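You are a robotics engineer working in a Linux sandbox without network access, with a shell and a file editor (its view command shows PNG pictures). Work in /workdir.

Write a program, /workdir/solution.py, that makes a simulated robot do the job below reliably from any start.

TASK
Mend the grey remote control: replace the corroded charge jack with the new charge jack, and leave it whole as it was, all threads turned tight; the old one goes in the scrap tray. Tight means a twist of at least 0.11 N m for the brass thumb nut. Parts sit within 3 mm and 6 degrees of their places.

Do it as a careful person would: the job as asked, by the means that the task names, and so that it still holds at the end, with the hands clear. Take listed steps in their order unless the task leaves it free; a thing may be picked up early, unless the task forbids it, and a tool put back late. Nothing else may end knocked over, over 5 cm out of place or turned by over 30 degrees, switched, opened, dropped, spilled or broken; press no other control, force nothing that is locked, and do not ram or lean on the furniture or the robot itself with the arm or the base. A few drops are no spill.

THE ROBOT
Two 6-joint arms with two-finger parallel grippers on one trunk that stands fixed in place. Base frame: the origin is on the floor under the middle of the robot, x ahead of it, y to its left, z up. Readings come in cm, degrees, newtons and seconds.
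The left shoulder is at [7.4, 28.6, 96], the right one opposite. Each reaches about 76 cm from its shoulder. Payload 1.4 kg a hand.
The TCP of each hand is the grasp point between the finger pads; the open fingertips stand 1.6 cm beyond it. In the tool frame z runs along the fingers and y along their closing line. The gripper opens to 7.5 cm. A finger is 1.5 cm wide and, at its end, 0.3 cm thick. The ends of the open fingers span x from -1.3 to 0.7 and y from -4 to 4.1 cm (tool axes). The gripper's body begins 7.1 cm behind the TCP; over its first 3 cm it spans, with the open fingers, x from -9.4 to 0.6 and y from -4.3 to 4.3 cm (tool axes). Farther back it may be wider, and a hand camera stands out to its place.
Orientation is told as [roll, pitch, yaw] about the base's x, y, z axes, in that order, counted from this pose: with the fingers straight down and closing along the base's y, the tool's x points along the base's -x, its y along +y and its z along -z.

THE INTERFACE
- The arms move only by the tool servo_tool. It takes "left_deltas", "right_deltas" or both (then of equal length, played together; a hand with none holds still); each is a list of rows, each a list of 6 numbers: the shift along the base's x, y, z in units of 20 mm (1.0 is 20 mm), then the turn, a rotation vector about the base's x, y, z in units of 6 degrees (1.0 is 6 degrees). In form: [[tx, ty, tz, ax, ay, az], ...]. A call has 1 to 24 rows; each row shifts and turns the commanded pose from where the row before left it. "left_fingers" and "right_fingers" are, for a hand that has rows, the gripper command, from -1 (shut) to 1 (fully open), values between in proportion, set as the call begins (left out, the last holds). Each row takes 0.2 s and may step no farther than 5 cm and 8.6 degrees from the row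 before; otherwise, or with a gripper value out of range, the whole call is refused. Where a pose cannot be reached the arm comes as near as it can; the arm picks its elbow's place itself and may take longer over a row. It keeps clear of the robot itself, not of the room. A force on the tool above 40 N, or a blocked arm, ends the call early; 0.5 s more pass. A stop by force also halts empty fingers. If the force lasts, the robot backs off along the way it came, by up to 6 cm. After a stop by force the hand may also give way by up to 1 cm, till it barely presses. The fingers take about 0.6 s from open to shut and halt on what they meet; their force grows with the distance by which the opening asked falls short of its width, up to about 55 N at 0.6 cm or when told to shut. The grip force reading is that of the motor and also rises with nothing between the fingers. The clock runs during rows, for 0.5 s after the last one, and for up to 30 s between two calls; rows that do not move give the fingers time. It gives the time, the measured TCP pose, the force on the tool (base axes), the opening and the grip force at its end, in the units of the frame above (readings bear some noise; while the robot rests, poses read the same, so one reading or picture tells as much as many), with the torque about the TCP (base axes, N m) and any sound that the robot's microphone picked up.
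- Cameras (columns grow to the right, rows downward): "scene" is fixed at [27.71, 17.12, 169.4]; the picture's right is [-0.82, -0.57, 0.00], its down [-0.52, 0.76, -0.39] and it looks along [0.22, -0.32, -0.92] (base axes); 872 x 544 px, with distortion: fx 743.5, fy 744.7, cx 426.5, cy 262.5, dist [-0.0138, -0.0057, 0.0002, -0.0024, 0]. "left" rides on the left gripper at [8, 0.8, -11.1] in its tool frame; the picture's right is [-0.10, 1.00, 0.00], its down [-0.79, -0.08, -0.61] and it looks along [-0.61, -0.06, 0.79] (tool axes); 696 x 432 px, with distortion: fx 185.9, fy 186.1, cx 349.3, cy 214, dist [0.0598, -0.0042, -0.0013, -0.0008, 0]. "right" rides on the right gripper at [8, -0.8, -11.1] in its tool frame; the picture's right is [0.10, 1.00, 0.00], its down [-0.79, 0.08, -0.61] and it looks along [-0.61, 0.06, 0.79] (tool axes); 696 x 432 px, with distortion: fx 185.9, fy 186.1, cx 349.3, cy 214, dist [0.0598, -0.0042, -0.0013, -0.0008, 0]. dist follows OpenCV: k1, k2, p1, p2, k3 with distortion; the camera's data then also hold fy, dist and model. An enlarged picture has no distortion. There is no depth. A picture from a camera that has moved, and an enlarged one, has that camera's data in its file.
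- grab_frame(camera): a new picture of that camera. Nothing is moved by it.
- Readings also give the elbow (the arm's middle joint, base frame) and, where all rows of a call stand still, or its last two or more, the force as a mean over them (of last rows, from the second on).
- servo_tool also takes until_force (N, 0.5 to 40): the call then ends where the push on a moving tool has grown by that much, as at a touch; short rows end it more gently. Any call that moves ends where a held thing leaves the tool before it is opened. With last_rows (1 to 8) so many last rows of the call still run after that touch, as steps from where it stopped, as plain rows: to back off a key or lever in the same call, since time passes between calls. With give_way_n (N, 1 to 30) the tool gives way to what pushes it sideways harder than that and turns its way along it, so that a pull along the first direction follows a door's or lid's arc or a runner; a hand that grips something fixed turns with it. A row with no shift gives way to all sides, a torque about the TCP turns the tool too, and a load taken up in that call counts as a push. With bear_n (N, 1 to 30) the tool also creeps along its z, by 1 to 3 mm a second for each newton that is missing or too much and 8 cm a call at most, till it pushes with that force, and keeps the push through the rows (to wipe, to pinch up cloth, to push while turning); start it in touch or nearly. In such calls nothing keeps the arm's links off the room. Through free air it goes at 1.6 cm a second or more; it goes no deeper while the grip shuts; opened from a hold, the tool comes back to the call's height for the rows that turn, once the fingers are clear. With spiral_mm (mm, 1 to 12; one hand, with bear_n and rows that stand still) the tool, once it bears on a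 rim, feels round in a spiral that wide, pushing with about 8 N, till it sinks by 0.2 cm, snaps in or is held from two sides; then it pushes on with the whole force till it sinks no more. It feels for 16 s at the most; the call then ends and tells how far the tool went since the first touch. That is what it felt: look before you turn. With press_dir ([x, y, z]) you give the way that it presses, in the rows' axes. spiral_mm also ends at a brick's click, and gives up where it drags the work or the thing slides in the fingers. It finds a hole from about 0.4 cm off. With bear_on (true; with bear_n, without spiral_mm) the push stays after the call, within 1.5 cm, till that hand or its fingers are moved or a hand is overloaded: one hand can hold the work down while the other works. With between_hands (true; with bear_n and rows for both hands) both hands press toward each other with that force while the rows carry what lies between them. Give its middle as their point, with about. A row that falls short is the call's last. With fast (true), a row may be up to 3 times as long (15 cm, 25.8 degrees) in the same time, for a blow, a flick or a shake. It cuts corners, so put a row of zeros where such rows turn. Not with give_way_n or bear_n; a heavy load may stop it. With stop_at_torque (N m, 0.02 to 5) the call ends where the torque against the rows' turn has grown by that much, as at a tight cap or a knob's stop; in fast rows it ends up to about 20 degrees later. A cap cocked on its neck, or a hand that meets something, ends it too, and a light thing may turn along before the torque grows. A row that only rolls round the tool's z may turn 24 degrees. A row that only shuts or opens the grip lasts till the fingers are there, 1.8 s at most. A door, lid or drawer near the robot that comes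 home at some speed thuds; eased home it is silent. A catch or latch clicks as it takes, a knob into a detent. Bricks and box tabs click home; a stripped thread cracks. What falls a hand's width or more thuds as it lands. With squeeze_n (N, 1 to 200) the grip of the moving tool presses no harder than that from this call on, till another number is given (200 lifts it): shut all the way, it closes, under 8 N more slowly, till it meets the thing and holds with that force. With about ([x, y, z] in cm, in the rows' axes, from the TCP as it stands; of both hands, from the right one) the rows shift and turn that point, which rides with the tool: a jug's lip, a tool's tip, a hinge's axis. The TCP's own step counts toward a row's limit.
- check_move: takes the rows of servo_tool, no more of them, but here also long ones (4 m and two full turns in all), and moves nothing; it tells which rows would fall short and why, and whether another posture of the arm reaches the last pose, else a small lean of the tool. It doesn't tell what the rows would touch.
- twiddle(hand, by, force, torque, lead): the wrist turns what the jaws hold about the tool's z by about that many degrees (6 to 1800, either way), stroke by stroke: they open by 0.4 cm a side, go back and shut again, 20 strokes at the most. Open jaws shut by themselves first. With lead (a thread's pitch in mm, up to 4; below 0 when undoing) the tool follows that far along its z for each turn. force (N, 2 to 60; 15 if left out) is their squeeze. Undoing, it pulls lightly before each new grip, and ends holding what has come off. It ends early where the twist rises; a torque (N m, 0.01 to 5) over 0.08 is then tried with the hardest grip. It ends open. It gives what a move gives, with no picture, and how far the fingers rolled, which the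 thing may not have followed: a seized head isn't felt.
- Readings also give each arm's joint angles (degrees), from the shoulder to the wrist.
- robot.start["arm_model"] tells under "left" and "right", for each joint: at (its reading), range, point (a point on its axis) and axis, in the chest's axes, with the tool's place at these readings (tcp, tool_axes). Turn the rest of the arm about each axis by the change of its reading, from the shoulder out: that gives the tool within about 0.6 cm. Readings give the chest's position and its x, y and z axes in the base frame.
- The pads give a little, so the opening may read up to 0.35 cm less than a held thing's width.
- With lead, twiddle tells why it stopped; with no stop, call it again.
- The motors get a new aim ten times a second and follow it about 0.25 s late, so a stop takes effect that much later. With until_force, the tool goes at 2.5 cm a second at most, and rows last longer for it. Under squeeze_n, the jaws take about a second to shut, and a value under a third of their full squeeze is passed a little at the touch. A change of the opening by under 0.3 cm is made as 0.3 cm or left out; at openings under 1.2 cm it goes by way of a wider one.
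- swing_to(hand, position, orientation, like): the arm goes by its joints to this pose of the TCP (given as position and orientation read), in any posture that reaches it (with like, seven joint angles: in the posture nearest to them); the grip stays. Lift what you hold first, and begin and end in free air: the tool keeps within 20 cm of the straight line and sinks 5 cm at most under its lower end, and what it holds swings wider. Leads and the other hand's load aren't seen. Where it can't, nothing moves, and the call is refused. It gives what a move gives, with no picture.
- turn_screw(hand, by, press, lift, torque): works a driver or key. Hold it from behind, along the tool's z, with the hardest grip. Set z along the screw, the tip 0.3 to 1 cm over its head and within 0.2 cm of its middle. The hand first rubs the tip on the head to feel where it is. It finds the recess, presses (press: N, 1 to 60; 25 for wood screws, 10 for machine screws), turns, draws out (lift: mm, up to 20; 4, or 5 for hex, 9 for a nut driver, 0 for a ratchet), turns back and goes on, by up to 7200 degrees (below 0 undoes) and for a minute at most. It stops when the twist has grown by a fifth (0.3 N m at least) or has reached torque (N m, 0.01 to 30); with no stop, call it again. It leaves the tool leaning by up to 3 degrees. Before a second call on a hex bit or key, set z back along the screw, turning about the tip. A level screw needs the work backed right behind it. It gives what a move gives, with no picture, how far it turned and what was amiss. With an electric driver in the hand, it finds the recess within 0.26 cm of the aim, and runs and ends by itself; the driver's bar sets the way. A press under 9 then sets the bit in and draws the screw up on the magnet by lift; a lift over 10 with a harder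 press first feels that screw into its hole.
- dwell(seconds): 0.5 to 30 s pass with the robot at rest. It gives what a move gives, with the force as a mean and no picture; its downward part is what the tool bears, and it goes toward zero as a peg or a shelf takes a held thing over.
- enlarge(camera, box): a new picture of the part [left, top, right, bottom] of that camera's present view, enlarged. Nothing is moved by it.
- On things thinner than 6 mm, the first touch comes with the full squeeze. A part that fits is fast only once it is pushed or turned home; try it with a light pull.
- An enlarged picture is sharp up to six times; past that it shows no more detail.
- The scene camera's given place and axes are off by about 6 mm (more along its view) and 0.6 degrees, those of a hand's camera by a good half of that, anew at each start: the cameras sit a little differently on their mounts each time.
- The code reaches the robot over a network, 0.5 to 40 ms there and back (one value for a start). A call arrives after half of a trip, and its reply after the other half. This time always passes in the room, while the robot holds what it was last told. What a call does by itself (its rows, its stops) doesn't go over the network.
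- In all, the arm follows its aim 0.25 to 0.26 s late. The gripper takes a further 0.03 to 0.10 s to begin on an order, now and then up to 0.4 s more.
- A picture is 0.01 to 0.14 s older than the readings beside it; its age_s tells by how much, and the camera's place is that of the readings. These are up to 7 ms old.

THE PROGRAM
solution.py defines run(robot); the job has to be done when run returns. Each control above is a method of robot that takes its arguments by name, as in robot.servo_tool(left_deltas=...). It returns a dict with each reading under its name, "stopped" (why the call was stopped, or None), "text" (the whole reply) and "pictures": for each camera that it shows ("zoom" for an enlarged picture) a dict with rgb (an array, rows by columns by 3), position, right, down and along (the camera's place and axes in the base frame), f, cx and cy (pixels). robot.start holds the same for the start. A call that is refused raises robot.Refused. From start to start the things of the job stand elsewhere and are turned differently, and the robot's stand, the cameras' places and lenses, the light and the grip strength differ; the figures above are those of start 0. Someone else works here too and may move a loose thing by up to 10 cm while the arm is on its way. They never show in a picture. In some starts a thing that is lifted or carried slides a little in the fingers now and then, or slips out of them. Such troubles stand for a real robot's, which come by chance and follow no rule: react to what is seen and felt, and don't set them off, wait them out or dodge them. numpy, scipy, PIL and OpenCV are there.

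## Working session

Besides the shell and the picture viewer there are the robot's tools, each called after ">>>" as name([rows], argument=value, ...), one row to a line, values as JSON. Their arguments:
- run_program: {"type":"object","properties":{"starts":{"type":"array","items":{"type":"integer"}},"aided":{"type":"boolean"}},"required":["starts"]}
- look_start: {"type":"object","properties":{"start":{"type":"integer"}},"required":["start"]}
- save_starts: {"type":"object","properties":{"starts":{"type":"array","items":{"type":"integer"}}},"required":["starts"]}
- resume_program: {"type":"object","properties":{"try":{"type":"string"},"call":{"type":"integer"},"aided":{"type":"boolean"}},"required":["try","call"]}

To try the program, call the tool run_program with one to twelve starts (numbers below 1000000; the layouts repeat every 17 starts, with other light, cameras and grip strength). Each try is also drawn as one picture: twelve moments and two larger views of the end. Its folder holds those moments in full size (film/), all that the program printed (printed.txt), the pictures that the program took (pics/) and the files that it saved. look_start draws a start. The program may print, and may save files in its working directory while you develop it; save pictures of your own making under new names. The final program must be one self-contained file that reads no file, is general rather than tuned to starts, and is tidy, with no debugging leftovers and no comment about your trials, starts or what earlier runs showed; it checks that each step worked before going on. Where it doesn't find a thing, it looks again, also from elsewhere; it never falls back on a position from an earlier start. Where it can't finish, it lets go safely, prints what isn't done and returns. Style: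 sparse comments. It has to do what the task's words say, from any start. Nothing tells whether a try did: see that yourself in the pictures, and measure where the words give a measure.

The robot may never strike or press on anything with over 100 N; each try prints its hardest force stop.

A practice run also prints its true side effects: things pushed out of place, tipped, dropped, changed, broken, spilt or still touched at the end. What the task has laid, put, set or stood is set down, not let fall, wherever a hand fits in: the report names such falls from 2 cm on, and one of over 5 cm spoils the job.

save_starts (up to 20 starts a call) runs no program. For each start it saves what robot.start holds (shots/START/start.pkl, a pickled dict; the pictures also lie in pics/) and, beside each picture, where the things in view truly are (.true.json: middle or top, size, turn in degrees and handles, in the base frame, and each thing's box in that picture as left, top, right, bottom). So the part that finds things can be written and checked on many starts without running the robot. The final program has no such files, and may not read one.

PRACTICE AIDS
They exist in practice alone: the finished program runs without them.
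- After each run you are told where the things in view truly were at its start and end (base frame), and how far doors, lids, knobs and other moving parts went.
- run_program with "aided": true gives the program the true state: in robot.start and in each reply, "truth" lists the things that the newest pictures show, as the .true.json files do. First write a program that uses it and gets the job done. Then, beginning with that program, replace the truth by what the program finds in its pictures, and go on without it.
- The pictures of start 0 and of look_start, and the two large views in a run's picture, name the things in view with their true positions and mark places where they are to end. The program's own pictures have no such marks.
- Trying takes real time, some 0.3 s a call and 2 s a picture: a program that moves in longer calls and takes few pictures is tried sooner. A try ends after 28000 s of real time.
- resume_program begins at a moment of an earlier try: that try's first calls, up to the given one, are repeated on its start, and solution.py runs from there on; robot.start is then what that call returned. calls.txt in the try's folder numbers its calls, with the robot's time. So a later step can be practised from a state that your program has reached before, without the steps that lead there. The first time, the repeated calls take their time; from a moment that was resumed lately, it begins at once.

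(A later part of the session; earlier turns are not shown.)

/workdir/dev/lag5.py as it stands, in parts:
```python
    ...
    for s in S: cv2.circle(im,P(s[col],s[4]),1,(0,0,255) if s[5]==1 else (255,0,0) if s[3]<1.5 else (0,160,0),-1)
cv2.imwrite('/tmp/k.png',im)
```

>>> run_program(starts=[400,401,402,403,404,405,406,407,408,409,410,411])

```text
start 400: the program ran to its end; ended at 926 s after 576 calls; force stops 1, the hardest at 40 N; side effects: none; picture: runs/067_start400/film.png
truly, at the start (base frame, cm): yellow battery pack middle [41.9, 7.9, 81.5], turned -90.0 degrees; red pack clamp middle [41.9, 1.7, 82.4], turned -90.0 degrees; new charge jack middle [36.9, 10.7, 75.9], turned -84.0 degrees; brass thumb nut middle [41.9, -0.4, 83.2], turned -90.0 degrees; scrap tray top [44.9, 26.5, 75.6], turned 45.0 degrees; scrap tray middle [44.9, 26.5, 76.1], turned 45.0 degrees; grey remote control middle [47.9, 3.8, 79.4], turned -90.0 degrees; repair board middle [47.5, 1.8, 76.2], turned -90.0 degrees; orange t-shirt middle [65.7, -42.6, 77.7], its own corners (two of the hem, then the upper outer ends) [[67.7, -48.1, 74.3], [64.0, -42.7, 74.1], [67.5, -33.4, 74.1], [70.7, -40.5, 74.1]], the middle of its top edge [67.4, -38.7, 79.3], 17% lying open
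truly, at the end (base frame, cm): yellow battery pack middle [41.9, 8.0, 81.5], turned -90.0 degrees; red pack clamp middle [41.8, 1.6, 82.4], turned -91.0 degrees; new charge jack middle [41.9, 11.9, 79.2], turned -90.0 degrees; brass thumb nut middle [41.8, -0.4, 83.2], turned -160.0 degrees; corroded charge jack middle [44.7, 26.0, 76.3], turned -89.0 degrees; scrap tray top [44.9, 26.5, 75.6], turned 45.0 degrees; scrap tray middle [44.9, 26.5, 76.1], turned 45.0 degrees; grey remote control middle [47.9, 3.7, 79.4], turned -91.0 degrees; brown carton right bottom flap middle [55.3, 59.5, 74.4], turned to -0.0 degrees (shut 90.0, open 0.0); brown carton back bottom flap middle [54.9, 62.5, 75.1], turned to 0.0 degrees (shut 90.0, open 0.0); orange t-shirt middle [65.7, -42.6, 77.7], its own corners (two of the hem, then the upper outer ends) [[67.7, -48.1, 74.3], [64.0, -42.7, 74.1], [67.5, -33.4, 74.1], [70.7, -40.5, 74.1]], the middle of its top edge [67.4, -38.7, 79.3], 17% lying open; repair board middle [47.4, 1.8, 76.2], turned -90.0 degrees
truly, parts that move: brown carton right bottom flap turns from 90 (shut) to 0 (open) degrees: -0 at the start, -0 to -0 on the way, -0 at the end; brown carton back bottom flap turns from 90 (shut) to 0 (open) degrees: 0 at the start, 0 to 0 on the way, 0 at the end; brown carton right wall turns from 90 (shut) to 0 (open) degrees: 2 at the start, 2 to 2 on the way, 2 at the end; brown carton back wall turns from 90 (shut) to 0 (open) degrees: 178 at the start, 178 to 178 on the way, 178 at the end; brown carton right top flap turns from 90 (shut) to 0 (open) degrees: -0 at the start, -0 to -0 on the way, -0 at the end
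While trying to put the battery pack back: the battery pack has moved
The new jack is in, the remote control is whole again, and the old jack is in the scrap tray.

start 401: the program ran to its end; ended at 890 s after 563 calls; force stops 0; side effects: none; picture: runs/067_start401/film.png
truly, at the start (base frame, cm): yellow battery pack middle [41.9, -12.1, 81.5], turned -90.0 degrees; red pack clamp middle [41.9, -18.3, 82.4], turned -90.0 degrees; new charge jack middle [52.3, -4.1, 75.9], turned -1.0 degrees; brass thumb nut middle [41.9, -20.4, 83.2], turned -90.0 degrees; scrap tray top [52.0, 3.3, 75.6], turned -90.0 degrees; grey remote control middle [47.9, -16.2, 79.4], turned -90.0 degrees; repair board middle [47.5, -18.2, 76.2], turned -90.0 degrees; scrap tray middle [52.0, 3.3, 76.1], turned -90.0 degrees
truly, at the end (base frame, cm): yellow battery pack middle [41.9, -12.1, 81.5], turned -90.0 degrees; red pack clamp middle [41.9, -18.3, 82.4], turned -90.0 degrees; new charge jack middle [41.9, -8.1, 79.2], turned -91.0 degrees; brass thumb nut middle [41.8, -20.4, 83.2], turned 17.0 degrees; corroded charge jack middle [52.1, 2.3, 76.3], turned -70.0 degrees; scrap tray top [52.0, 3.3, 75.6], turned -90.0 degrees; grey remote control middle [47.8, -16.3, 79.4], turned -91.0 degrees; repair board middle [47.4, -18.2, 76.2], turned -90.0 degrees; brown carton back bottom flap middle [54.9, 42.5, 75.1], turned to 0.0 degrees (shut 90.0, open 0.0); brown carton right bottom flap middle [55.3, 39.5, 74.4], turned to -0.0 degrees (shut 90.0, open 0.0); brown carton front bottom flap middle [54.9, 56.5, 74.2], turned to 0.0 degrees (shut 90.0, open 0.0); brown carton right wall middle [63.0, 39.5, 74.4], turned to 2.0 degrees (shut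 90.0, open 0.0); brown carton back wall middle [63.0, 42.5, 75.1], turned to 178.0 degrees (shut 90.0, open 0.0); brown carton left bottom flap middle [55.3, 59.5, 74.8], turned to 0.0 degrees (shut 90.0, open 0.0); scrap tray middle [52.0, 3.3, 76.1], turned -90.0 degrees
truly, parts that move: brown carton right bottom flap turns from 90 (shut) to 0 (open) degrees: -0 at the start, -0 to -0 on the way, -0 at the end; brown carton back bottom flap turns from 90 (shut) to 0 (open) degrees: 0 at the start, 0 to 0 on the way, 0 at the end; brown carton front bottom flap turns from 90 (shut) to 0 (open) degrees: 0 at the start, 0 to 0 on the way, 0 at the end; brown carton right wall turns from 90 (shut) to 0 (open) degrees: 2 at the start, 2 to 2 on the way, 2 at the end; brown carton back wall turns from 90 (shut) to 0 (open) degrees: 178 at the start, 178 to 178 on the way, 178 at the end; brown carton left bottom flap turns from 90 (shut) to 0 (open) degrees: 0 at the start, 0 to 0 on the way, 0 at the end; brown carton right top flap turns from 90 (shut) to 0 (open) degrees: -0 at the start, -0 to -0 on the way, -0 at the end
The new jack is in, the remote control is whole again, and the old jack is in the scrap tray.

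start 402: the program ran to its end; ended at 949 s after 601 calls; force stops 0; side effects: none; picture: runs/067_start402/film.png
truly, at the start (base frame, cm): yellow battery pack middle [41.9, -7.1, 81.5], turned -90.0 degrees; red pack clamp middle [41.9, -13.3, 82.4], turned -90.0 degrees; new charge jack middle [50.3, 1.2, 75.9], turned 93.0 degrees; brass thumb nut middle [41.9, -15.4, 83.2], turned -90.0 degrees; scrap tray top [52.0, 8.3, 75.6], turned -90.0 degrees; grey remote control middle [47.9, -11.2, 79.4], turned -90.0 degrees; repair board middle [47.5, -13.2, 76.2], turned -90.0 degrees; scrap tray middle [52.0, 8.3, 76.1], turned -90.0 degrees
truly, at the end (base frame, cm): yellow battery pack middle [41.8, -7.2, 81.5], turned -90.0 degrees; red pack clamp middle [41.8, -13.5, 82.4], turned -90.0 degrees; new charge jack middle [41.8, -3.3, 79.2], turned -90.0 degrees; brass thumb nut middle [41.8, -15.6, 83.2], turned 93.0 degrees; corroded charge jack middle [51.9, 7.9, 76.3], turned -90.0 degrees; scrap tray top [52.0, 8.3, 75.6], turned -90.0 degrees; brown carton right bottom flap middle [55.3, 44.5, 74.4], turned to -0.0 degrees (shut 90.0, open 0.0); brown carton back bottom flap middle [54.9, 47.5, 75.1], turned to 0.0 degrees (shut 90.0, open 0.0); grey remote control middle [47.8, -11.4, 79.4], turned -90.0 degrees; repair board middle [47.5, -13.2, 76.2], turned -90.0 degrees; brown carton right wall middle [63.0, 44.5, 74.4], turned to 2.0 degrees (shut 90.0, open 0.0); brown carton back wall middle [63.0, 47.5, 75.1], turned to 178.0 degrees (shut 90.0, open 0.0); brown carton front bottom flap middle [54.9, 61.5, 74.2], turned to 0.0 degrees (shut 90.0, open 0.0); scrap tray middle [52.0, 8.3, 76.1], turned -90.0 degrees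; brown carton left bottom flap middle [55.3, 64.5, 74.8], turned to 0.0 degrees (shut 90.0, open 0.0); red tape gun middle [67.4, 25.9, 76.9], turned 2.0 degrees
truly, parts that move: brown carton right bottom flap turns from 90 (shut) to 0 (open) degrees: -0 at the start, -0 to -0 on the way, -0 at the end; brown carton back bottom flap turns from 90 (shut) to 0 (open) degrees: 0 at the start, 0 to 0 on the way, 0 at the end; brown carton right wall turns from 90 (shut) to 0 (open) degrees: 2 at the start, 2 to 2 on the way, 2 at the end; brown carton back wall turns from 90 (shut) to 0 (open) degrees: 178 at the start, 178 to 178 on the way, 178 at the end; brown carton front bottom flap turns from 90 (shut) to 0 (open) degrees: 0 at the start, 0 to 0 on the way, 0 at the end; brown carton left bottom flap turns from 90 (shut) to 0 (open) degrees: 0 at the start, 0 to 0 on the way, 0 at the end; brown carton right top flap turns from 90 (shut) to 0 (open) degrees: -0 at the start, -0 to -0 on the way, -0 at the end
While trying to fit the new jack: the new jack has moved
While trying to fit the new jack: the new jack has moved
The new jack is in, the remote control is whole again, and the old jack is in the scrap tray.

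start 403: the program ran to its end; ended at 838 s after 524 calls; force stops 1, the hardest at 40 N; side effects: none; picture: runs/067_start403/film.png
truly, at the start (base frame, cm): yellow battery pack middle [41.9, -2.1, 81.5], turned -90.0 degrees; red pack clamp middle [41.9, -8.3, 82.4], turned -90.0 degrees; new charge jack middle [48.7, 6.3, 75.9], turned 10.0 degrees; brass thumb nut middle [41.9, -10.4, 83.2], turned -90.0 degrees; scrap tray top [37.0, 13.0, 75.6], turned -29.0 degrees; scrap tray middle [37.0, 13.0, 76.1], turned -29.0 degrees; grey remote control middle [47.9, -6.2, 79.4], turned -90.0 degrees; repair board middle [47.5, -8.2, 76.2], turned -90.0 degrees
truly, at the end (base frame, cm): yellow battery pack middle [41.8, -2.2, 81.5], turned -90.0 degrees; red pack clamp middle [41.8, -8.5, 82.4], turned -90.0 degrees; new charge jack middle [41.8, 1.7, 79.2], turned -89.0 degrees; brass thumb nut middle [41.7, -10.6, 83.2], turned -33.0 degrees; corroded charge jack middle [36.5, 12.6, 76.3], turned -90.0 degrees; scrap tray top [37.0, 13.0, 75.6], turned -29.0 degrees; scrap tray middle [37.0, 13.0, 76.1], turned -29.0 degrees; grey remote control middle [47.8, -6.4, 79.4], turned -90.0 degrees; brown carton right bottom flap middle [55.3, 49.5, 74.4], turned to -0.0 degrees (shut 90.0, open 0.0); brown carton back bottom flap middle [54.9, 52.5, 75.1], turned to 0.0 degrees (shut 90.0, open 0.0); repair board middle [47.4, -8.2, 76.2], turned -90.0 degrees; brown carton right wall middle [63.0, 49.5, 74.4], turned to 2.0 degrees (shut 90.0, open 0.0)
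truly, parts that move: brown carton right bottom flap turns from 90 (shut) to 0 (open) degrees: -0 at the start, -0 to -0 on the way, -0 at the end; brown carton back bottom flap turns from 90 (shut) to 0 (open) degrees: 0 at the start, 0 to 0 on the way, 0 at the end; brown carton right wall turns from 90 (shut) to 0 (open) degrees: 2 at the start, 2 to 2 on the way, 2 at the end; brown carton back wall turns from 90 (shut) to 0 (open) degrees: 178 at the start, 178 to 178 on the way, 178 at the end; brown carton right top flap turns from 90 (shut) to 0 (open) degrees: -0 at the start, -0 to -0 on the way, -0 at the end; brown carton back top flap turns from 90 (shut) to 0 (open) degrees: 0 at the start, 0 to 0 on the way, 0 at the end
The new jack is in, the remote control is whole again, and the old jack is in the scrap tray.

start 404: the program ran to its end; ended at 880 s after 547 calls; force stops 1, the hardest at 40 N; side effects: none; picture: runs/067_start404/film.png
truly, at the start (base frame, cm): yellow battery pack middle [36.9, -7.0, 81.5], turned -90.0 degrees; red pack clamp middle [36.9, -13.3, 82.4], turned -90.0 degrees; new charge jack middle [38.8, 5.7, 75.9], turned 141.0 degrees; brass thumb nut middle [36.9, -15.4, 83.2], turned -90.0 degrees; corroded charge jack middle [36.9, -3.1, 79.2], turned -90.0 degrees; scrap tray top [47.0, 8.3, 75.6], turned -90.0 degrees; grey remote control middle [42.9, -11.2, 79.4], turned -90.0 degrees; repair board middle [42.5, -13.2, 76.2], turned -90.0 degrees; scrap tray middle [47.0, 8.3, 76.1], turned -90.0 degrees
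truly, at the end (base frame, cm): yellow battery pack middle [36.8, -7.0, 81.5], turned -90.0 degrees; red pack clamp middle [36.8, -13.3, 82.4], turned -90.0 degrees; new charge jack middle [36.8, -3.0, 79.2], turned -90.0 degrees; brass thumb nut middle [36.8, -15.3, 83.2], turned -9.0 degrees; corroded charge jack middle [47.0, 7.9, 76.3], turned -90.0 degrees; scrap tray top [47.0, 8.4, 75.6], turned -90.0 degrees; grey remote control middle [42.8, -11.2, 79.4], turned -90.0 degrees; repair board middle [42.5, -13.1, 76.2], turned -90.0 degrees; brown carton right bottom flap middle [50.2, 44.5, 74.4], turned to -0.0 degrees (shut 90.0, open 0.0); brown carton back bottom flap middle [49.8, 47.5, 75.1], turned to 0.0 degrees (shut 90.0, open 0.0); brown carton right wall middle [58.0, 44.5, 74.4], turned to 2.0 degrees (shut 90.0, open 0.0); brown carton back wall middle [58.0, 47.5, 75.1], turned to 178.0 degrees (shut 90.0, open 0.0); scrap tray middle [47.0, 8.4, 76.1], turned -90.0 degrees; brown carton front bottom flap middle [49.8, 61.5, 74.2], turned to 0.0 degrees (shut 90.0, open 0.0); orange t-shirt middle [60.8, -57.6, 77.7], its own corners (two of the hem, then the upper outer ends) [[62.8, -63.1, 74.3], [59.1, -57.7, 74.1], [62.5, -48.3, 74.1], [65.7, -55.5, 74.1]], the middle of its top edge [62.5, -53.7, 79.3], 17% lying open; brown carton left bottom flap middle [50.2, 64.5, 74.8], turned to 0.0 degrees (shut 90.0, open 0.0)
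truly, parts that move: brown carton right bottom flap turns from 90 (shut) to 0 (open) degrees: -0 at the start, -0 to -0 on the way, -0 at the end; brown carton back bottom flap turns from 90 (shut) to 0 (open) degrees: 0 at the start, 0 to 0 on the way, 0 at the end; brown carton right wall turns from 90 (shut) to 0 (open) degrees: 2 at the start, 2 to 2 on the way, 2 at the end; brown carton back wall turns from 90 (shut) to 0 (open) degrees: 178 at the start, 178 to 178 on the way, 178 at the end; brown carton front bottom flap turns from 90 (shut) to 0 (open) degrees: 0 at the start, 0 to 0 on the way, 0 at the end; brown carton left bottom flap turns from 90 (shut) to 0 (open) degrees: 0 at the start, 0 to 0 on the way, 0 at the end; brown carton right top flap turns from 90 (shut) to 0 (open) degrees: -0 at the start, -0 to -0 on the way, -0 at the end
While trying to screw the thumb nut tight: the thumb nut has moved
The new jack is in, the remote control is whole again, and the old jack is in the scrap tray.

start 405: the program ran to its end; ended at 798 s after 499 calls; force stops 0; side effects: none; picture: runs/067_start405/film.png
truly, at the start (base frame, cm): yellow battery pack middle [41.9, 7.9, 81.5], turned -90.0 degrees; red pack clamp middle [41.9, 1.7, 82.4], turned -90.0 degrees; new charge jack middle [37.1, 21.2, 75.9], turned 23.0 degrees; brass thumb nut middle [41.9, -0.4, 83.2], turned -90.0 degrees; scrap tray top [52.0, 23.3, 75.6], turned -90.0 degrees; grey remote control middle [47.9, 3.8, 79.4], turned -90.0 degrees; scrap tray middle [52.0, 23.3, 76.1], turned -90.0 degrees; repair board middle [47.5, 1.8, 76.2], turned -90.0 degrees; orange t-shirt middle [65.7, -42.6, 77.7], its own corners (two of the hem, then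 the upper outer ends) [[67.7, -48.1, 74.3], [64.0, -42.7, 74.1], [67.5, -33.4, 74.1], [70.7, -40.5, 74.1]], the middle of its top edge [67.4, -38.7, 79.3], 17% lying open
truly, at the end (base frame, cm): yellow battery pack middle [41.8, 7.8, 81.5], turned -90.0 degrees; red pack clamp middle [41.8, 1.5, 82.4], turned -90.0 degrees; new charge jack middle [41.8, 11.7, 79.2], turned -90.0 degrees; brass thumb nut middle [41.8, -0.6, 83.2], turned 4.0 degrees; corroded charge jack middle [51.9, 22.7, 76.3], turned -90.0 degrees; scrap tray top [52.0, 23.3, 75.6], turned -90.0 degrees; scrap tray middle [52.0, 23.3, 76.1], turned -90.0 degrees; orange t-shirt middle [65.7, -42.6, 77.7], its own corners (two of the hem, then the upper outer ends) [[67.7, -48.1, 74.3], [64.0, -42.7, 74.1], [67.5, -33.4, 74.1], [70.7, -40.5, 74.1]], the middle of its top edge [67.4, -38.7, 79.3], 17% lying open; grey remote control middle [47.8, 3.6, 79.4], turned -90.0 degrees; brown carton right bottom flap middle [55.3, 59.5, 74.4], turned to -0.0 degrees (shut 90.0, open 0.0); brown carton back bottom flap middle [54.9, 62.5, 75.1], turned to 0.0 degrees (shut 90.0, open 0.0); repair board middle [47.5, 1.8, 76.2], turned -90.0 degrees
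truly, parts that move: brown carton right bottom flap turns from 90 (shut) to 0 (open) degrees: -0 at the start, -0 to -0 on the way, -0 at the end; brown carton back bottom flap turns from 90 (shut) to 0 (open) degrees: 0 at the start, 0 to 0 on the way, 0 at the end; brown carton right wall turns from 90 (shut) to 0 (open) degrees: 2 at the start, 2 to 2 on the way, 2 at the end; brown carton back wall turns from 90 (shut) to 0 (open) degrees: 178 at the start, 178 to 178 on the way, 178 at the end; brown carton right top flap turns from 90 (shut) to 0 (open) degrees: -0 at the start, -0 to -0 on the way, -0 at the end
The new jack is in, the remote control is whole again, and the old jack is in the scrap tray.

start 406: the program ran to its end; ended at 851 s after 524 calls; force stops 0; side effects: none; picture: runs/067_start406/film.png
truly, at the start (base frame, cm): yellow battery pack middle [36.9, -7.1, 81.5], turned -90.0 degrees; red pack clamp middle [36.9, -13.3, 82.4], turned -90.0 degrees; new charge jack middle [31.1, -12.3, 75.9], turned 162.0 degrees; brass thumb nut middle [36.9, -15.4, 83.2], turned -90.0 degrees; scrap tray top [47.0, 8.3, 75.6], turned -90.0 degrees; grey remote control middle [42.9, -11.2, 79.4], turned -90.0 degrees; scrap tray middle [47.0, 8.3, 76.1], turned -90.0 degrees; repair board middle [42.5, -13.2, 76.2], turned -90.0 degrees
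truly, at the end (base frame, cm): yellow battery pack middle [36.8, -7.2, 81.5], turned -90.0 degrees; red pack clamp middle [36.7, -13.5, 82.4], turned -90.0 degrees; new charge jack middle [36.8, -3.3, 79.2], turned -90.0 degrees; brass thumb nut middle [36.8, -15.6, 83.2], turned -41.0 degrees; corroded charge jack middle [47.0, 7.9, 76.3], turned -89.0 degrees; scrap tray top [47.0, 8.3, 75.6], turned -90.0 degrees; grey remote control middle [42.8, -11.4, 79.4], turned -90.0 degrees; brown carton right bottom flap middle [50.3, 44.5, 74.4], turned to -0.0 degrees (shut 90.0, open 0.0); brown carton back bottom flap middle [49.9, 47.5, 75.1], turned to 0.0 degrees (shut 90.0, open 0.0); repair board middle [42.4, -13.2, 76.2], turned -90.0 degrees; brown carton right wall middle [58.0, 44.5, 74.4], turned to 2.0 degrees (shut 90.0, open 0.0); brown carton back wall middle [58.0, 47.5, 75.1], turned to 178.0 degrees (shut 90.0, open 0.0); brown carton front bottom flap middle [49.9, 61.5, 74.2], turned to 0.0 degrees (shut 90.0, open 0.0); scrap tray middle [47.0, 8.3, 76.1], turned -90.0 degrees; brown carton left bottom flap middle [50.3, 64.5, 74.8], turned to 0.0 degrees (shut 90.0, open 0.0); orange t-shirt middle [60.7, -57.6, 77.7], its own corners (two of the hem, then the upper outer ends) [[62.7, -63.1, 74.3], [59.0, -57.7, 74.1], [62.5, -48.4, 74.1], [65.7, -55.5, 74.1]], the middle of its top edge [62.4, -53.7, 79.3], 17% lying open
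truly, parts that move: brown carton right bottom flap turns from 90 (shut) to 0 (open) degrees: -0 at the start, -0 to -0 on the way, -0 at the end; brown carton back bottom flap turns from 90 (shut) to 0 (open) degrees: 0 at the start, 0 to 0 on the way, 0 at the end; brown carton right wall turns from 90 (shut) to 0 (open) degrees: 2 at the start, 2 to 2 on the way, 2 at the end; brown carton back wall turns from 90 (shut) to 0 (open) degrees: 178 at the start, 178 to 178 on the way, 178 at the end; brown carton front bottom flap turns from 90 (shut) to 0 (open) degrees: 0 at the start, 0 to 0 on the way, 0 at the end; brown carton left bottom flap turns from 90 (shut) to 0 (open) degrees: 0 at the start, 0 to 0 on the way, 0 at the end; brown carton right top flap turns from 90 (shut) to 0 (open) degrees: -0 at the start, -0 to -0 on the way, -0 at the end
The new jack is in, the remote control is whole again, and the old jack is in the scrap tray.

start 407: the program ran to its end; ended at 879 s after 551 calls; force stops 0; side effects: none; picture: runs/067_start407/film.png
truly, at the start (base frame, cm): yellow battery pack middle [46.9, 3.0, 81.5], turned -90.0 degrees; red pack clamp middle [46.9, -3.3, 82.4], turned -90.0 degrees; new charge jack middle [41.2, 10.8, 75.9], turned -104.0 degrees; brass thumb nut middle [46.9, -5.4, 83.2], turned -90.0 degrees; scrap tray top [57.0, 18.3, 75.6], turned -90.0 degrees; grey remote control middle [52.9, -1.2, 79.4], turned -90.0 degrees; repair board middle [52.5, -3.2, 76.2], turned -90.0 degrees; scrap tray middle [57.0, 18.3, 76.1], turned -90.0 degrees
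truly, at the end (base frame, cm): yellow battery pack middle [46.8, 2.9, 81.5], turned -90.0 degrees; red pack clamp middle [46.8, -3.4, 82.4], turned -90.0 degrees; new charge jack middle [46.8, 6.8, 79.2], turned -90.0 degrees; brass thumb nut middle [46.8, -5.5, 83.2], turned -12.0 degrees; corroded charge jack middle [56.7, 17.6, 76.3], turned -89.0 degrees; scrap tray top [57.0, 18.3, 75.6], turned -90.0 degrees; scrap tray middle [57.0, 18.3, 76.1], turned -90.0 degrees; brown carton right bottom flap middle [60.2, 54.5, 74.4], turned to -0.0 degrees (shut 90.0, open 0.0); brown carton back bottom flap middle [59.8, 57.5, 75.1], turned to 0.0 degrees (shut 90.0, open 0.0); grey remote control middle [52.8, -1.3, 79.4], turned -90.0 degrees
truly, parts that move: brown carton right bottom flap turns from 90 (shut) to 0 (open) degrees: -0 at the start, -0 to -0 on the way, -0 at the end; brown carton back bottom flap turns from 90 (shut) to 0 (open) degrees: 0 at the start, 0 to 0 on the way, 0 at the end; brown carton right wall turns from 90 (shut) to 0 (open) degrees: 2 at the start, 2 to 2 on the way, 2 at the end; brown carton back wall turns from 90 (shut) to 0 (open) degrees: 178 at the start, 178 to 178 on the way, 178 at the end; brown carton right top flap turns from 90 (shut) to 0 (open) degrees: -0 at the start, -0 to -0 on the way, -0 at the end
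The new jack is in, the remote control is whole again, and the old jack is in the scrap tray.

start 408: the program ran to its end; ended at 977 s after 635 calls; force stops 0; side effects: none; picture: runs/067_start408/film.png
truly, at the start (base frame, cm): yellow battery pack middle [46.9, -7.0, 81.5], turned -90.0 degrees; red pack clamp middle [46.9, -13.3, 82.4], turned -90.0 degrees; new charge jack middle [43.1, 4.7, 75.9], turned 171.0 degrees; brass thumb nut middle [46.9, -15.4, 83.2], turned -90.0 degrees; scrap tray top [53.6, 10.2, 75.6], turned 58.0 degrees; scrap tray middle [53.6, 10.2, 76.1], turned 58.0 degrees; grey remote control middle [52.9, -11.2, 79.4], turned -90.0 degrees; repair board middle [52.5, -13.2, 76.2], turned -90.0 degrees
truly, at the end (base frame, cm): yellow battery pack middle [46.8, -6.9, 81.5], turned -90.0 degrees; red pack clamp middle [46.7, -13.2, 82.4], turned -90.0 degrees; new charge jack middle [46.8, -3.0, 79.2], turned -90.0 degrees; brass thumb nut middle [46.8, -15.3, 83.2], turned 99.0 degrees; corroded charge jack middle [54.0, 10.4, 76.3], turned -90.0 degrees; scrap tray top [53.6, 10.2, 75.6], turned 57.0 degrees; brown carton right bottom flap middle [60.2, 44.5, 74.4], turned to -0.0 degrees (shut 90.0, open 0.0); brown carton back bottom flap middle [59.8, 47.5, 75.1], turned to 0.0 degrees (shut 90.0, open 0.0); grey remote control middle [52.8, -11.1, 79.4], turned -90.0 degrees; scrap tray middle [53.6, 10.2, 76.1], turned 57.0 degrees; repair board middle [52.5, -13.2, 76.2], turned -90.0 degrees; brown carton right wall middle [68.0, 44.5, 74.4], turned to 2.0 degrees (shut 90.0, open 0.0); brown carton back wall middle [68.0, 47.5, 75.1], turned to 178.0 degrees (shut 90.0, open 0.0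); brown carton front bottom flap middle [59.8, 61.5, 74.2], turned to 0.0 degrees (shut 90.0, open 0.0)
truly, parts that move: brown carton right bottom flap turns from 90 (shut) to 0 (open) degrees: -0 at the start, -0 to -0 on the way, -0 at the end; brown carton back bottom flap turns from 90 (shut) to 0 (open) degrees: 0 at the start, 0 to 0 on the way, 0 at the end; brown carton right wall turns from 90 (shut) to 0 (open) degrees: 2 at the start, 2 to 2 on the way, 2 at the end; brown carton back wall turns from 90 (shut) to 0 (open) degrees: 178 at the start, 178 to 178 on the way, 178 at the end; brown carton front bottom flap turns from 90 (shut) to 0 (open) degrees: 0 at the start, 0 to 0 on the way, 0 at the end; brown carton left bottom flap turns from 90 (shut) to 0 (open) degrees: 0 at the start, 0 to 0 on the way, 0 at the end; brown carton right top flap turns from 90 (shut) to 0 (open) degrees: -0 at the start, -0 to -0 on the way, -0 at the end
While trying to put the battery pack back: the left arm stopped: stopped in row 7 (left hand): the held thing left the tool; the commanded pose is now the measured one
While trying to put the battery pack back: the left arm stopped: stopped in row 6 (left hand): the held thing left the tool; the commanded pose is now the measured one
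The new jack is in, the remote control is whole again, and the old jack is in the scrap tray.

start 409: the program ran to its end; ended at 887 s after 549 calls; force stops 0; side effects: none; picture: runs/067_start409/film.png
truly, at the start (base frame, cm): yellow battery pack middle [31.9, 3.0, 81.5], turned -90.0 degrees; red pack clamp middle [31.9, -3.3, 82.4], turned -90.0 degrees; new charge jack middle [33.0, 15.9, 75.9], turned 126.0 degrees; brass thumb nut middle [31.9, -5.4, 83.2], turned -90.0 degrees; scrap tray top [23.2, 15.8, 75.6], turned -174.0 degrees; grey remote control middle [37.9, -1.2, 79.4], turned -90.0 degrees; scrap tray middle [23.2, 15.8, 76.1], turned -174.0 degrees; repair board middle [37.5, -3.2, 76.2], turned -90.0 degrees; red tape gun middle [57.3, 35.9, 76.9], turned 2.0 degrees
truly, at the end (base frame, cm): yellow battery pack middle [31.8, 3.0, 81.5], turned -90.0 degrees; red pack clamp middle [31.8, -3.3, 82.4], turned -90.0 degrees; new charge jack middle [31.8, 6.9, 79.2], turned -90.0 degrees; brass thumb nut middle [31.8, -5.4, 83.2], turned -33.0 degrees; corroded charge jack middle [22.7, 15.4, 76.3], turned -89.0 degrees; scrap tray top [23.2, 15.8, 75.6], turned -174.0 degrees; scrap tray middle [23.2, 15.8, 76.1], turned -174.0 degrees; brown carton right bottom flap middle [45.2, 54.5, 74.4], turned to -0.0 degrees (shut 90.0, open 0.0); orange t-shirt middle [55.8, -47.6, 77.7], its own corners (two of the hem, then the upper outer ends) [[57.8, -53.1, 74.3], [54.1, -47.7, 74.1], [57.5, -38.3, 74.1], [60.7, -45.5, 74.1]], the middle of its top edge [57.5, -43.7, 79.3], 17% lying open; brown carton back bottom flap middle [44.8, 57.5, 75.1], turned to 0.0 degrees (shut 90.0, open 0.0); red tape gun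 middle [57.3, 35.9, 76.9], turned 2.0 degrees; grey remote control middle [37.8, -1.2, 79.4], turned -90.0 degrees; brown carton right wall middle [53.0, 54.5, 74.4], turned to 2.0 degrees (shut 90.0, open 0.0); repair board middle [37.5, -3.1, 76.2], turned -90.0 degrees; brown carton back wall middle [53.0, 57.5, 75.1], turned to 178.0 degrees (shut 90.0, open 0.0); blue lead middle [52.6, -64.5, 74.3]
truly, parts that move: brown carton right bottom flap turns from 90 (shut) to 0 (open) degrees: -0 at the start, -0 to -0 on the way, -0 at the end; brown carton back bottom flap turns from 90 (shut) to 0 (open) degrees: 0 at the start, 0 to 0 on the way, 0 at the end; brown carton right wall turns from 90 (shut) to 0 (open) degrees: 2 at the start, 2 to 2 on the way, 2 at the end; brown carton back wall turns from 90 (shut) to 0 (open) degrees: 178 at the start, 178 to 178 on the way, 178 at the end; brown carton right top flap turns from 90 (shut) to 0 (open) degrees: -0 at the start, -0 to -0 on the way, -0 at the end
The new jack is in, the remote control is whole again, and the old jack is in the scrap tray.

start 410: the program ran to its end; ended at 953 s after 612 calls; force stops 0; side effects: none; picture: runs/067_start410/film.png
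truly, at the start (base frame, cm): yellow battery pack middle [36.9, 2.9, 81.5], turned -90.0 degrees; red pack clamp middle [36.9, -3.3, 82.4], turned -90.0 degrees; new charge jack middle [31.3, -0.1, 75.9], turned 54.0 degrees; brass thumb nut middle [36.9, -5.4, 83.2], turned -90.0 degrees; scrap tray top [47.0, 18.3, 75.6], turned -90.0 degrees; grey remote control middle [42.9, -1.2, 79.4], turned -90.0 degrees; scrap tray middle [47.0, 18.3, 76.1], turned -90.0 degrees; repair board middle [42.5, -3.2, 76.2], turned -90.0 degrees; orange t-shirt middle [60.7, -47.6, 77.7], its own corners (two of the hem, then the upper outer ends) [[62.7, -53.1, 74.3], [59.0, -47.7, 74.1], [62.5, -38.4, 74.1], [65.7, -45.5, 74.1]], the middle of its top edge [62.4, -43.7, 79.3], 17% lying open; blue lead middle [57.5, -64.5, 74.3]
truly, at the end (base frame, cm): yellow battery pack middle [36.8, 2.8, 81.5], turned -90.0 degrees; red pack clamp middle [36.8, -3.5, 82.4], turned -90.0 degrees; new charge jack middle [36.8, 6.8, 79.2], turned -90.0 degrees; brass thumb nut middle [36.8, -5.5, 83.2], turned -24.0 degrees; corroded charge jack middle [47.1, 17.8, 76.3], turned -90.0 degrees; scrap tray top [47.0, 18.3, 75.6], turned -90.0 degrees; scrap tray middle [47.0, 18.3, 76.1], turned -90.0 degrees; brown carton right bottom flap middle [50.3, 54.5, 74.4], turned to -0.0 degrees (shut 90.0, open 0.0); brown carton back bottom flap middle [49.9, 57.5, 75.1], turned to 0.0 degrees (shut 90.0, open 0.0); orange t-shirt middle [60.7, -47.6, 77.7], its own corners (two of the hem, then the upper outer ends) [[62.7, -53.1, 74.3], [59.0, -47.7, 74.1], [62.5, -38.4, 74.1], [65.7, -45.5, 74.1]], the middle of its top edge [62.4, -43.7, 79.3], 17% lying open; grey remote control middle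 [42.8, -1.3, 79.4], turned -90.0 degrees; brown carton right wall middle [58.0, 54.5, 74.4], turned to 2.0 degrees (shut 90.0, open 0.0); red tape gun middle [62.4, 35.9, 76.9], turned 2.0 degrees; repair board middle [42.4, -3.2, 76.2], turned -90.0 degrees; brown carton back wall middle [58.0, 57.5, 75.1], turned to 178.0 degrees (shut 90.0, open 0.0)
truly, parts that move: brown carton right bottom flap turns from 90 (shut) to 0 (open) degrees: -0 at the start, -0 to -0 on the way, -0 at the end; brown carton back bottom flap turns from 90 (shut) to 0 (open) degrees: 0 at the start, 0 to 0 on the way, 0 at the end; brown carton right wall turns from 90 (shut) to 0 (open) degrees: 2 at the start, 2 to 2 on the way, 2 at the end; brown carton back wall turns from 90 (shut) to 0 (open) degrees: 178 at the start, 178 to 178 on the way, 178 at the end
While trying to screw the thumb nut tight: the thumb nut has moved
The new jack is in, the remote control is whole again, and the old jack is in the scrap tray.

start 411: the program ran to its end; ended at 911 s after 584 calls; force stops 0; side effects: none; picture: runs/067_start411/film.png
truly, at the start (base frame, cm): yellow battery pack middle [46.9, 3.0, 81.5], turned -90.0 degrees; red pack clamp middle [46.9, -3.3, 82.4], turned -90.0 degrees; new charge jack middle [46.5, 12.6, 75.9], turned 34.0 degrees; brass thumb nut middle [46.9, -5.4, 83.2], turned -90.0 degrees; scrap tray top [52.0, 20.2, 75.6], turned -13.0 degrees; grey remote control middle [52.9, -1.2, 79.4], turned -90.0 degrees; scrap tray middle [52.0, 20.2, 76.1], turned -13.0 degrees; repair board middle [52.5, -3.2, 76.2], turned -90.0 degrees
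truly, at the end (base frame, cm): yellow battery pack middle [46.7, 2.8, 81.5], turned -90.0 degrees; red pack clamp middle [46.8, -3.4, 82.4], turned -90.0 degrees; new charge jack middle [46.7, 6.8, 79.2], turned -90.0 degrees; brass thumb nut middle [46.7, -5.5, 83.2], turned 2.0 degrees; corroded charge jack middle [51.7, 19.5, 76.3], turned -90.0 degrees; scrap tray top [52.0, 20.2, 75.6], turned -13.0 degrees; scrap tray middle [52.0, 20.2, 76.1], turned -13.0 degrees; brown carton right bottom flap middle [60.2, 54.5, 74.4], turned to -0.0 degrees (shut 90.0, open 0.0); brown carton back bottom flap middle [59.8, 57.5, 75.1], turned to 0.0 degrees (shut 90.0, open 0.0); orange t-shirt middle [70.8, -47.6, 77.7], its own corners (two of the hem, then the upper outer ends) [[72.8, -53.1, 74.3], [69.1, -47.7, 74.1], [72.5, -38.3, 74.1], [75.7, -45.5, 74.1]], the middle of its top edge [72.5, -43.7, 79.3], 17% lying open
truly, parts that move: brown carton right bottom flap turns from 90 (shut) to 0 (open) degrees: -0 at the start, -0 to -0 on the way, -0 at the end; brown carton back bottom flap turns from 90 (shut) to 0 (open) degrees: 0 at the start, 0 to 0 on the way, 0 at the end; brown carton right wall turns from 90 (shut) to 0 (open) degrees: 2 at the start, 2 to 2 on the way, 2 at the end; brown carton back wall turns from 90 (shut) to 0 (open) degrees: 178 at the start, 178 to 178 on the way, 178 at the end; brown carton right top flap turns from 90 (shut) to 0 (open) degrees: -0 at the start, -0 to -0 on the way, -0 at the end
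The new jack is in, the remote control is whole again, and the old jack is in the scrap tray.
```

View /workdir/runs/067_start408/film.png

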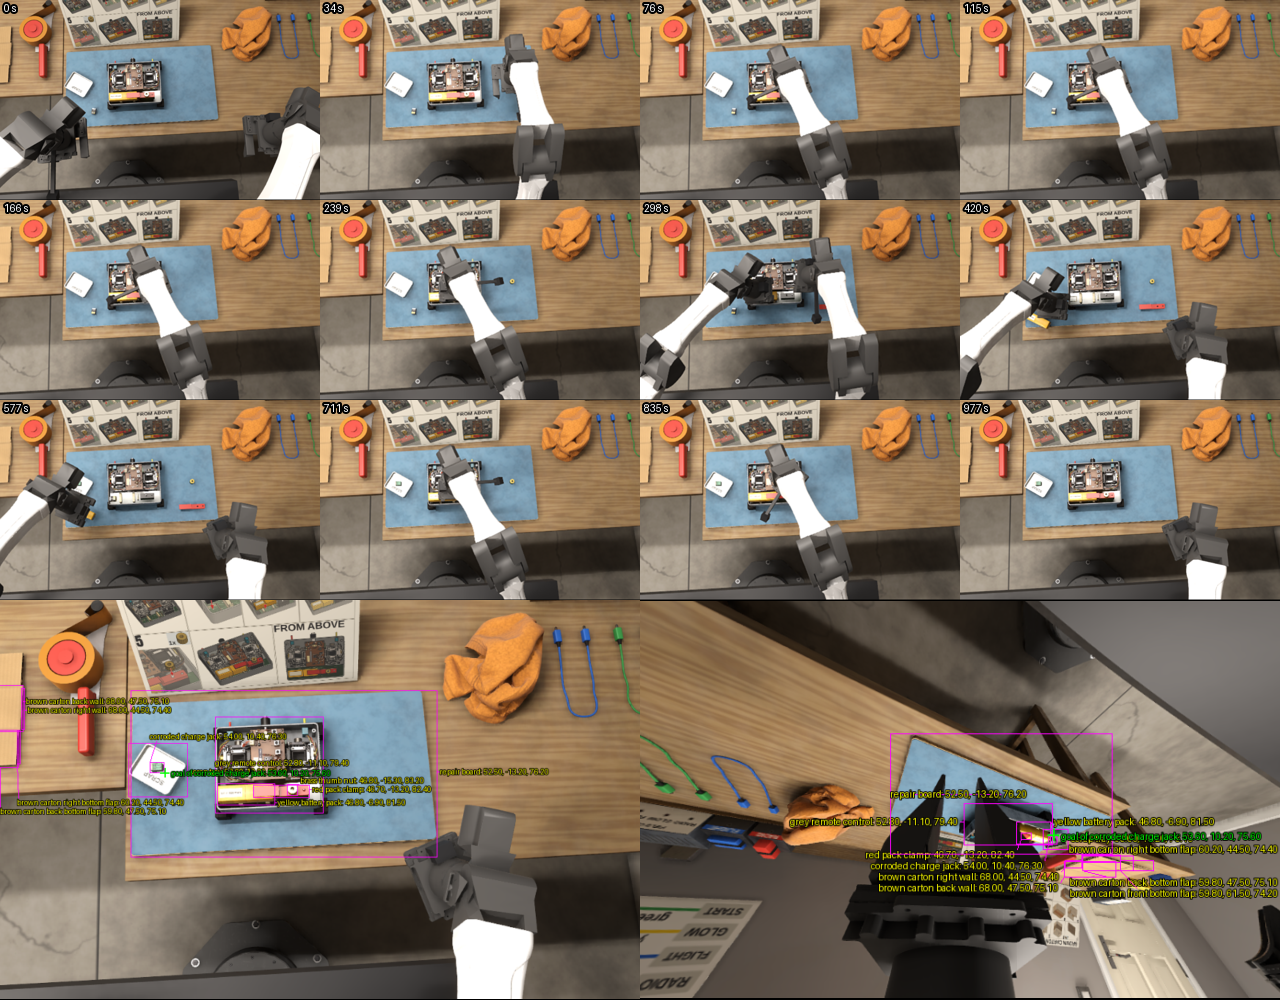

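```bash
cd /workdir; grep -n "left the tool" runs/067_start408/calls.txt | cut -c1-260; head -5 runs/067_start408/calls.txt | cut -c1-300; ls runs/067_start408 runs/067_start408/pics | head -20
```

```text
1 2.0 s swing_to
2 5.8 s servo_tool
3 6.5 s swing_to
4 10.4 s servo_tool
5 10.4 s grab_frame
runs/067_start408:
calls.txt
film
film.png
pics
printed.txt
solution.py

runs/067_start408/pics:
000_left.json
000_left.png
000_right.json
000_right.png
000_scene.json
000_scene.png
006_left.json
006_left.png
007_zoom.json
007_zoom.png
009_zoom.json
```

```bash
cd /workdir && awk '$2>480 && $2<690' runs/067_start408/calls.txt | awk '{printf "%s:%s:%s ",$1,$2,substr($4,1,3)}'; echo; cat > dev/pics.py <<'E'
# pics.py RUN from to cols scale : the program's own pictures -> /tmp/k.png
import sys,glob,cv2,numpy as np,os
r,a,b,c,s=sys.argv[1],int(sys.argv[2]),int(sys.argv[3]),int(sys.argv[4]),float(sys.argv[5])
F=[f for f in sorted(glob.glob(f'/workdir/runs/{r}/pics/*.png')) if a<=int(os.path.basename(f).split('_')[0])<=b]
I=[]
for f in F:
    im=cv2.resize(cv2.imread(f),(int(696*s),int(432*s)),interpolation=cv2.INTER_AREA); cv2.putText(im,os.path.basename(f)[:-4],(4,14),0,.5,(0,255,255),1); I.append(im)
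print(len(I))
while len(I)%c: I.append(I[0]*0)
cv2.imwrite('/tmp/k.png',np.vstack([np.hstack(I[i:i+c]) for i in range(0,len(I),c)]))
E
ls runs/067_start408/pics/*.png | wc -l;  ls runs/067_start408/pics/*.png | tail -3
```

```text
286:480.1:ser 287:480.1:enl 288:483.2:ser 289:483.2:enl 290:485.3:ser 291:487.8:ser 292:487.8:enl 293:489.9:ser 294:489.9:enl 295:492.2:ser 296:492.2:enl 297:493.6:ser 298:494.3:ser 299:495.4:ser 300:496.5:ser 301:497.7:ser 302:498.8:ser 303:500.5:ser 304:501.2:ser 305:502.1:ser 306:505.0:ser 307:505.9:swi 308:511.3:ser 309:512.6:ser 310:512.6:enl 311:512.6:enl 312:515.3:ser 313:515.3:enl 314:518.3:ser 315:518.3:enl 316:519.7:ser 317:522.3:ser 318:522.3:enl 319:523.0:swi 320:525.1:ser 321:525.8:swi 322:526.6:swi 323:527.3:ser 324:528.0:ser 325:528.7:swi 326:534.1:ser 327:535.8:ser 328:535.8:enl 329:535.8:enl 330:535.9:enl 331:537.1:swi 332:542.5:ser 333:544.8:ser 334:544.8:enl 335:544.9:enl 336:547.4:ser 337:547.4:enl 338:550.5:ser 339:550.5:enl 340:551.8:ser 341:553.1:ser 342:555.7:ser 343:555.7:enl 344:557.2:swi 345:559.0:ser 346:559.8:swi 347:560.5:swi 348:561.2:ser 349:561.9:ser 350:562.6:swi 351:568.0:ser 352:569.5:ser 353:569.5:enl 354:569.6:enl 355:569.6:enl 356:570.8:swi 357:577.1:ser 358:579.2:ser 359:579.2:enl 360:579.4:enl 361:582.0:ser 362:582.0:enl 363:585.0:ser 364:586.3:ser 365:586.3:enl 366:587.7:ser 367:588.8:ser 368:591.1:ser 369:591.1:enl 370:592.6:swi 371:597.9:ser 372:600.2:ser 373:600.2:enl 374:603.8:ser 375:604.6:ser 376:605.8:ser 377:609.1:ser 378:611.8:ser 379:612.5:swi 380:618.0:ser 381:619.5:ser 382:619.5:enl 383:619.6:enl 384:619.6:enl 385:619.9:enl 386:620.5:enl 387:620.8:enl 388:620.8:enl 389:621.4:enl 390:622.0:enl 391:623.3:swi 392:626.5:ser 393:626.5:enl 394:626.5:enl 395:626.6:enl 396:628.0:swi 397:633.3:ser 398:634.6:ser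 399:634.6:enl 400:634.7:enl 401:637.3:ser 402:637.3:enl 403:640.1:ser 404:640.1:enl 405:641.5:ser 406:642.8:ser 407:644.1:ser 408:646.4:ser 409:646.5:enl 410:647.2:swi 411:652.6:ser 412:653.7:ser 413:653.7:enl 414:653.7:enl 415:656.5:ser 416:656.5:enl 417:658.9:ser 418:658.9:enl 419:660.3:ser 420:661.6:ser 421:662.9:ser 422:662.9:enl 423:664.5:ser 424:666.8:ser 425:666.8:enl 426:668.4:ser 427:668.4:enl 428:669.9:ser 429:670.6:ser 430:671.5:ser 431:674.6:ser 432:674.6:enl 433:674.6:enl 434:675.6:swi 435:680.9:ser 436:681.6:ser 437:682.4:swi 438:687.7:ser 439:688.8:ser 440:688.8:enl 
166
runs/067_start408/pics/668_zoom.png
runs/067_start408/pics/687_zoom.png
runs/067_start408/pics/688_zoom.png
```

```bash
cd /workdir && ls runs/067_start408/pics/*.png | xargs -n1 basename | awk -F_ '$1>320 && $1<450{printf "%s ",$1}'; python dev/pics.py 067_start408 335 440 6 0.36
```

```text
322 326 327 329 331 334 336 339 353 354 356 359 362 372 373 374 378 379 382 384 388 398 399 400 405 406 408 411 415 419 429 430 431 432 433 434 435 436 437 440 441 442 446 447 449 34
```

View /tmp/k.png

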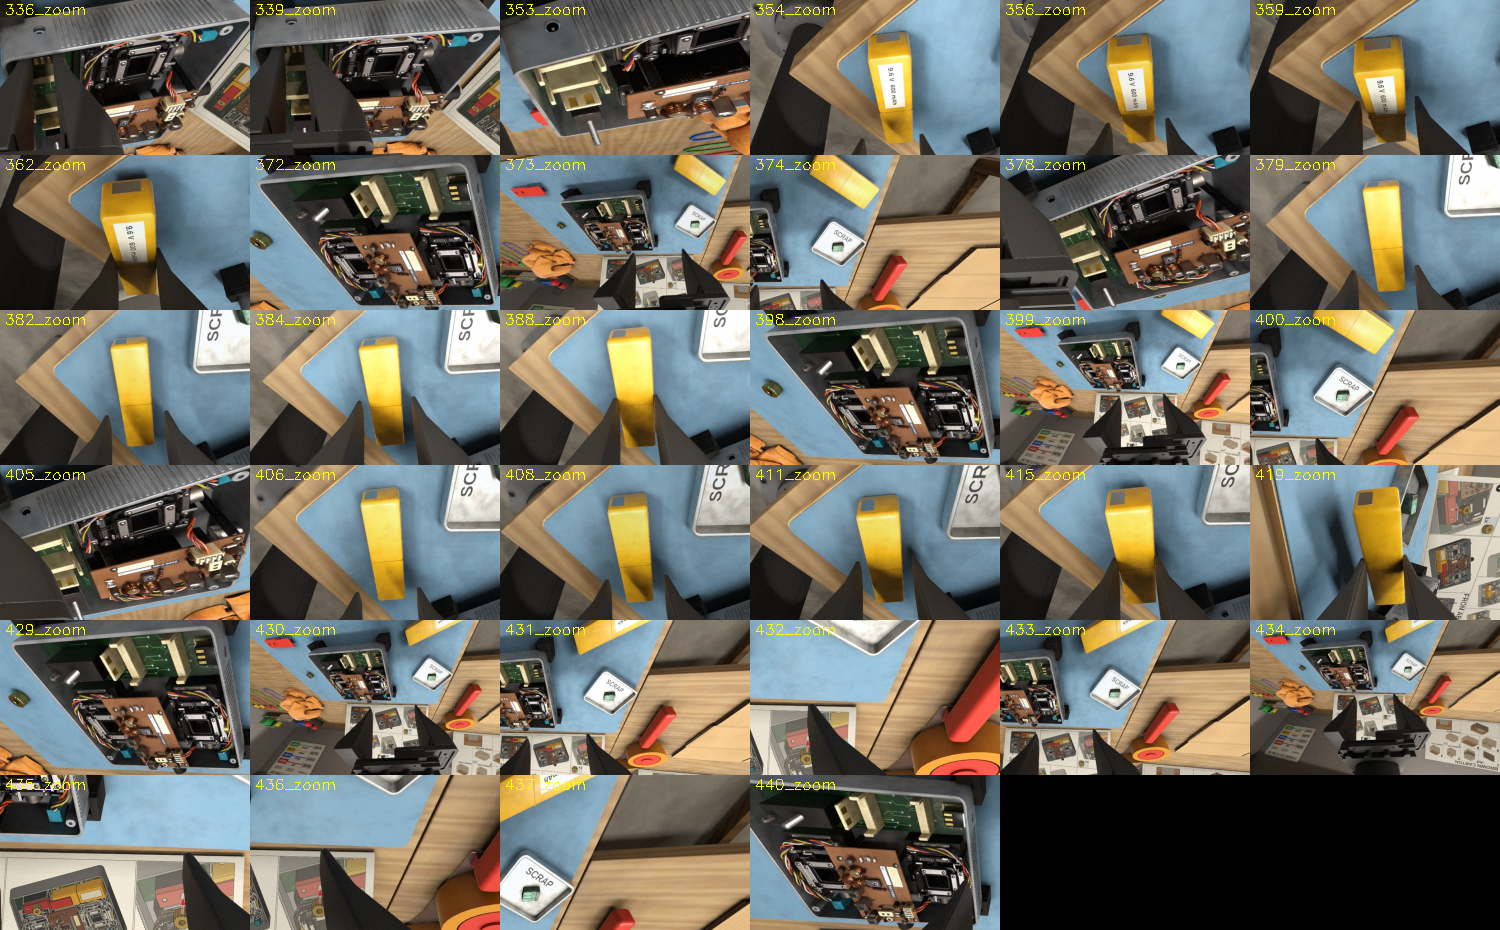

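```bash
cd /workdir && cat dev/tw.sh; for r in 300 302 304 307; do echo == $r; grep -E " twist | done " runs/065_start$r/log.txt | awk '/twist/{printf "%s/%s ",$7,$8} /done/{print "| done",$4,$7,$8}' | cut -c1-260 | awk 'NR<=2{print} {a[NR]=$0} END{for(i=NR-2;i<=NR;i++)print a[i]}'; done
```

```text
#!/bin/bash
for f in "$@"; do echo == $f; grep -E " twist | done " $f/log.txt | sed 's/[][]//g' | awk '$3=="twist"{printf "%s(%.1f) ",$7,$8; t=1} $3=="done"{if(t) print "| done",$4,$7,$8; t=0}' | sed 's/0\././g'; done
== 300
| done 7.71 7.70 y-153
0.07]/0.28 0.03]/-0.13 0.03]/0.22 0.05]/0.05 0.04]/0.13 | done 7.68 7.70 y42
| done 7.38 7.40 y179
0.09]/0.17 0.07]/0.38 0.04]/0.08 0.08]/0.17 0.09]/0.00 | done 7.35 7.30 y-0
0.08]/0.35 0.13]/0.48 0.18]/0.65 0.16]/0.81 0.22]/1.03 0.22]/1.31 0.32]/1.48 | done 7.31 7.30 y-170
== 302
| done 7.71 7.70 y74
0.06]/-0.01 0.03]/-0.10 0.03]/0.05 0.05]/0.24 0.07]/0.02 | done 7.67 7.70 y-96
| done 7.37 7.40 y-7
0.10]/-0.07 0.06]/0.33 0.09]/0.10 0.09]/0.18 0.05]/0.15 | done 7.33 7.30 y168
0.26]/0.90 0.23]/1.06 0.26]/1.08 0.31]/1.45 0.30]/1.86 0.33]/1.74 | done 7.30 7.30 y77
== 304
| done 7.71 7.70 y57
0.05]/0.06 0.05]/0.36 0.01]/-0.17 0.09]/0.34 0.10]/0.07 | done 7.68 7.70 y-107
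| done 7.38 7.40 y29
0.08]/0.13 0.09]/0.01 0.05]/-0.23 0.05]/0.23 0.05]/0.28 | done 7.35 7.30 y-151
0.02]/-0.14 0.04]/-0.06 0.10]/0.37 0.11]/0.56 0.19]/0.87 0.18]/0.89 0.25]/1.03 0.29]/1.19 0.28]/1.28 0.35]/1.92 | done 7.31 7.30 y47
== 307
| done 7.71 7.70 y89
0.09]/-0.02 0.05]/-0.26 0.09]/-0.33 0.04]/-0.26 0.04]/-0.17 | done 7.67 7.70 y-82
| done 7.37 7.40 y6
0.08]/0.07 0.06]/0.24 0.04]/0.58 0.10]/0.17 0.06]/0.31 | done 7.33 7.30 y-178
0.32]/1.47 0.34]/1.60 | done 7.30 7.30 y96
```

```bash
cd /workdir && grep -l -i "crack" runs/*/log.txt runs/*/printed.txt 2>/dev/null | head; cat runs/0[3-6]*/log.txt | grep " twist " | sed 's/[][]//g' | awk '{print $7}' | sort -n | tail -8 | tr '\n' ' '; python -m pyflakes solution.py 2>&1 | head
```

```text
0.38 0.38 0.38 0.38 0.39 0.40 0.41 0.42 
python3.13: No module named pyflakes
```

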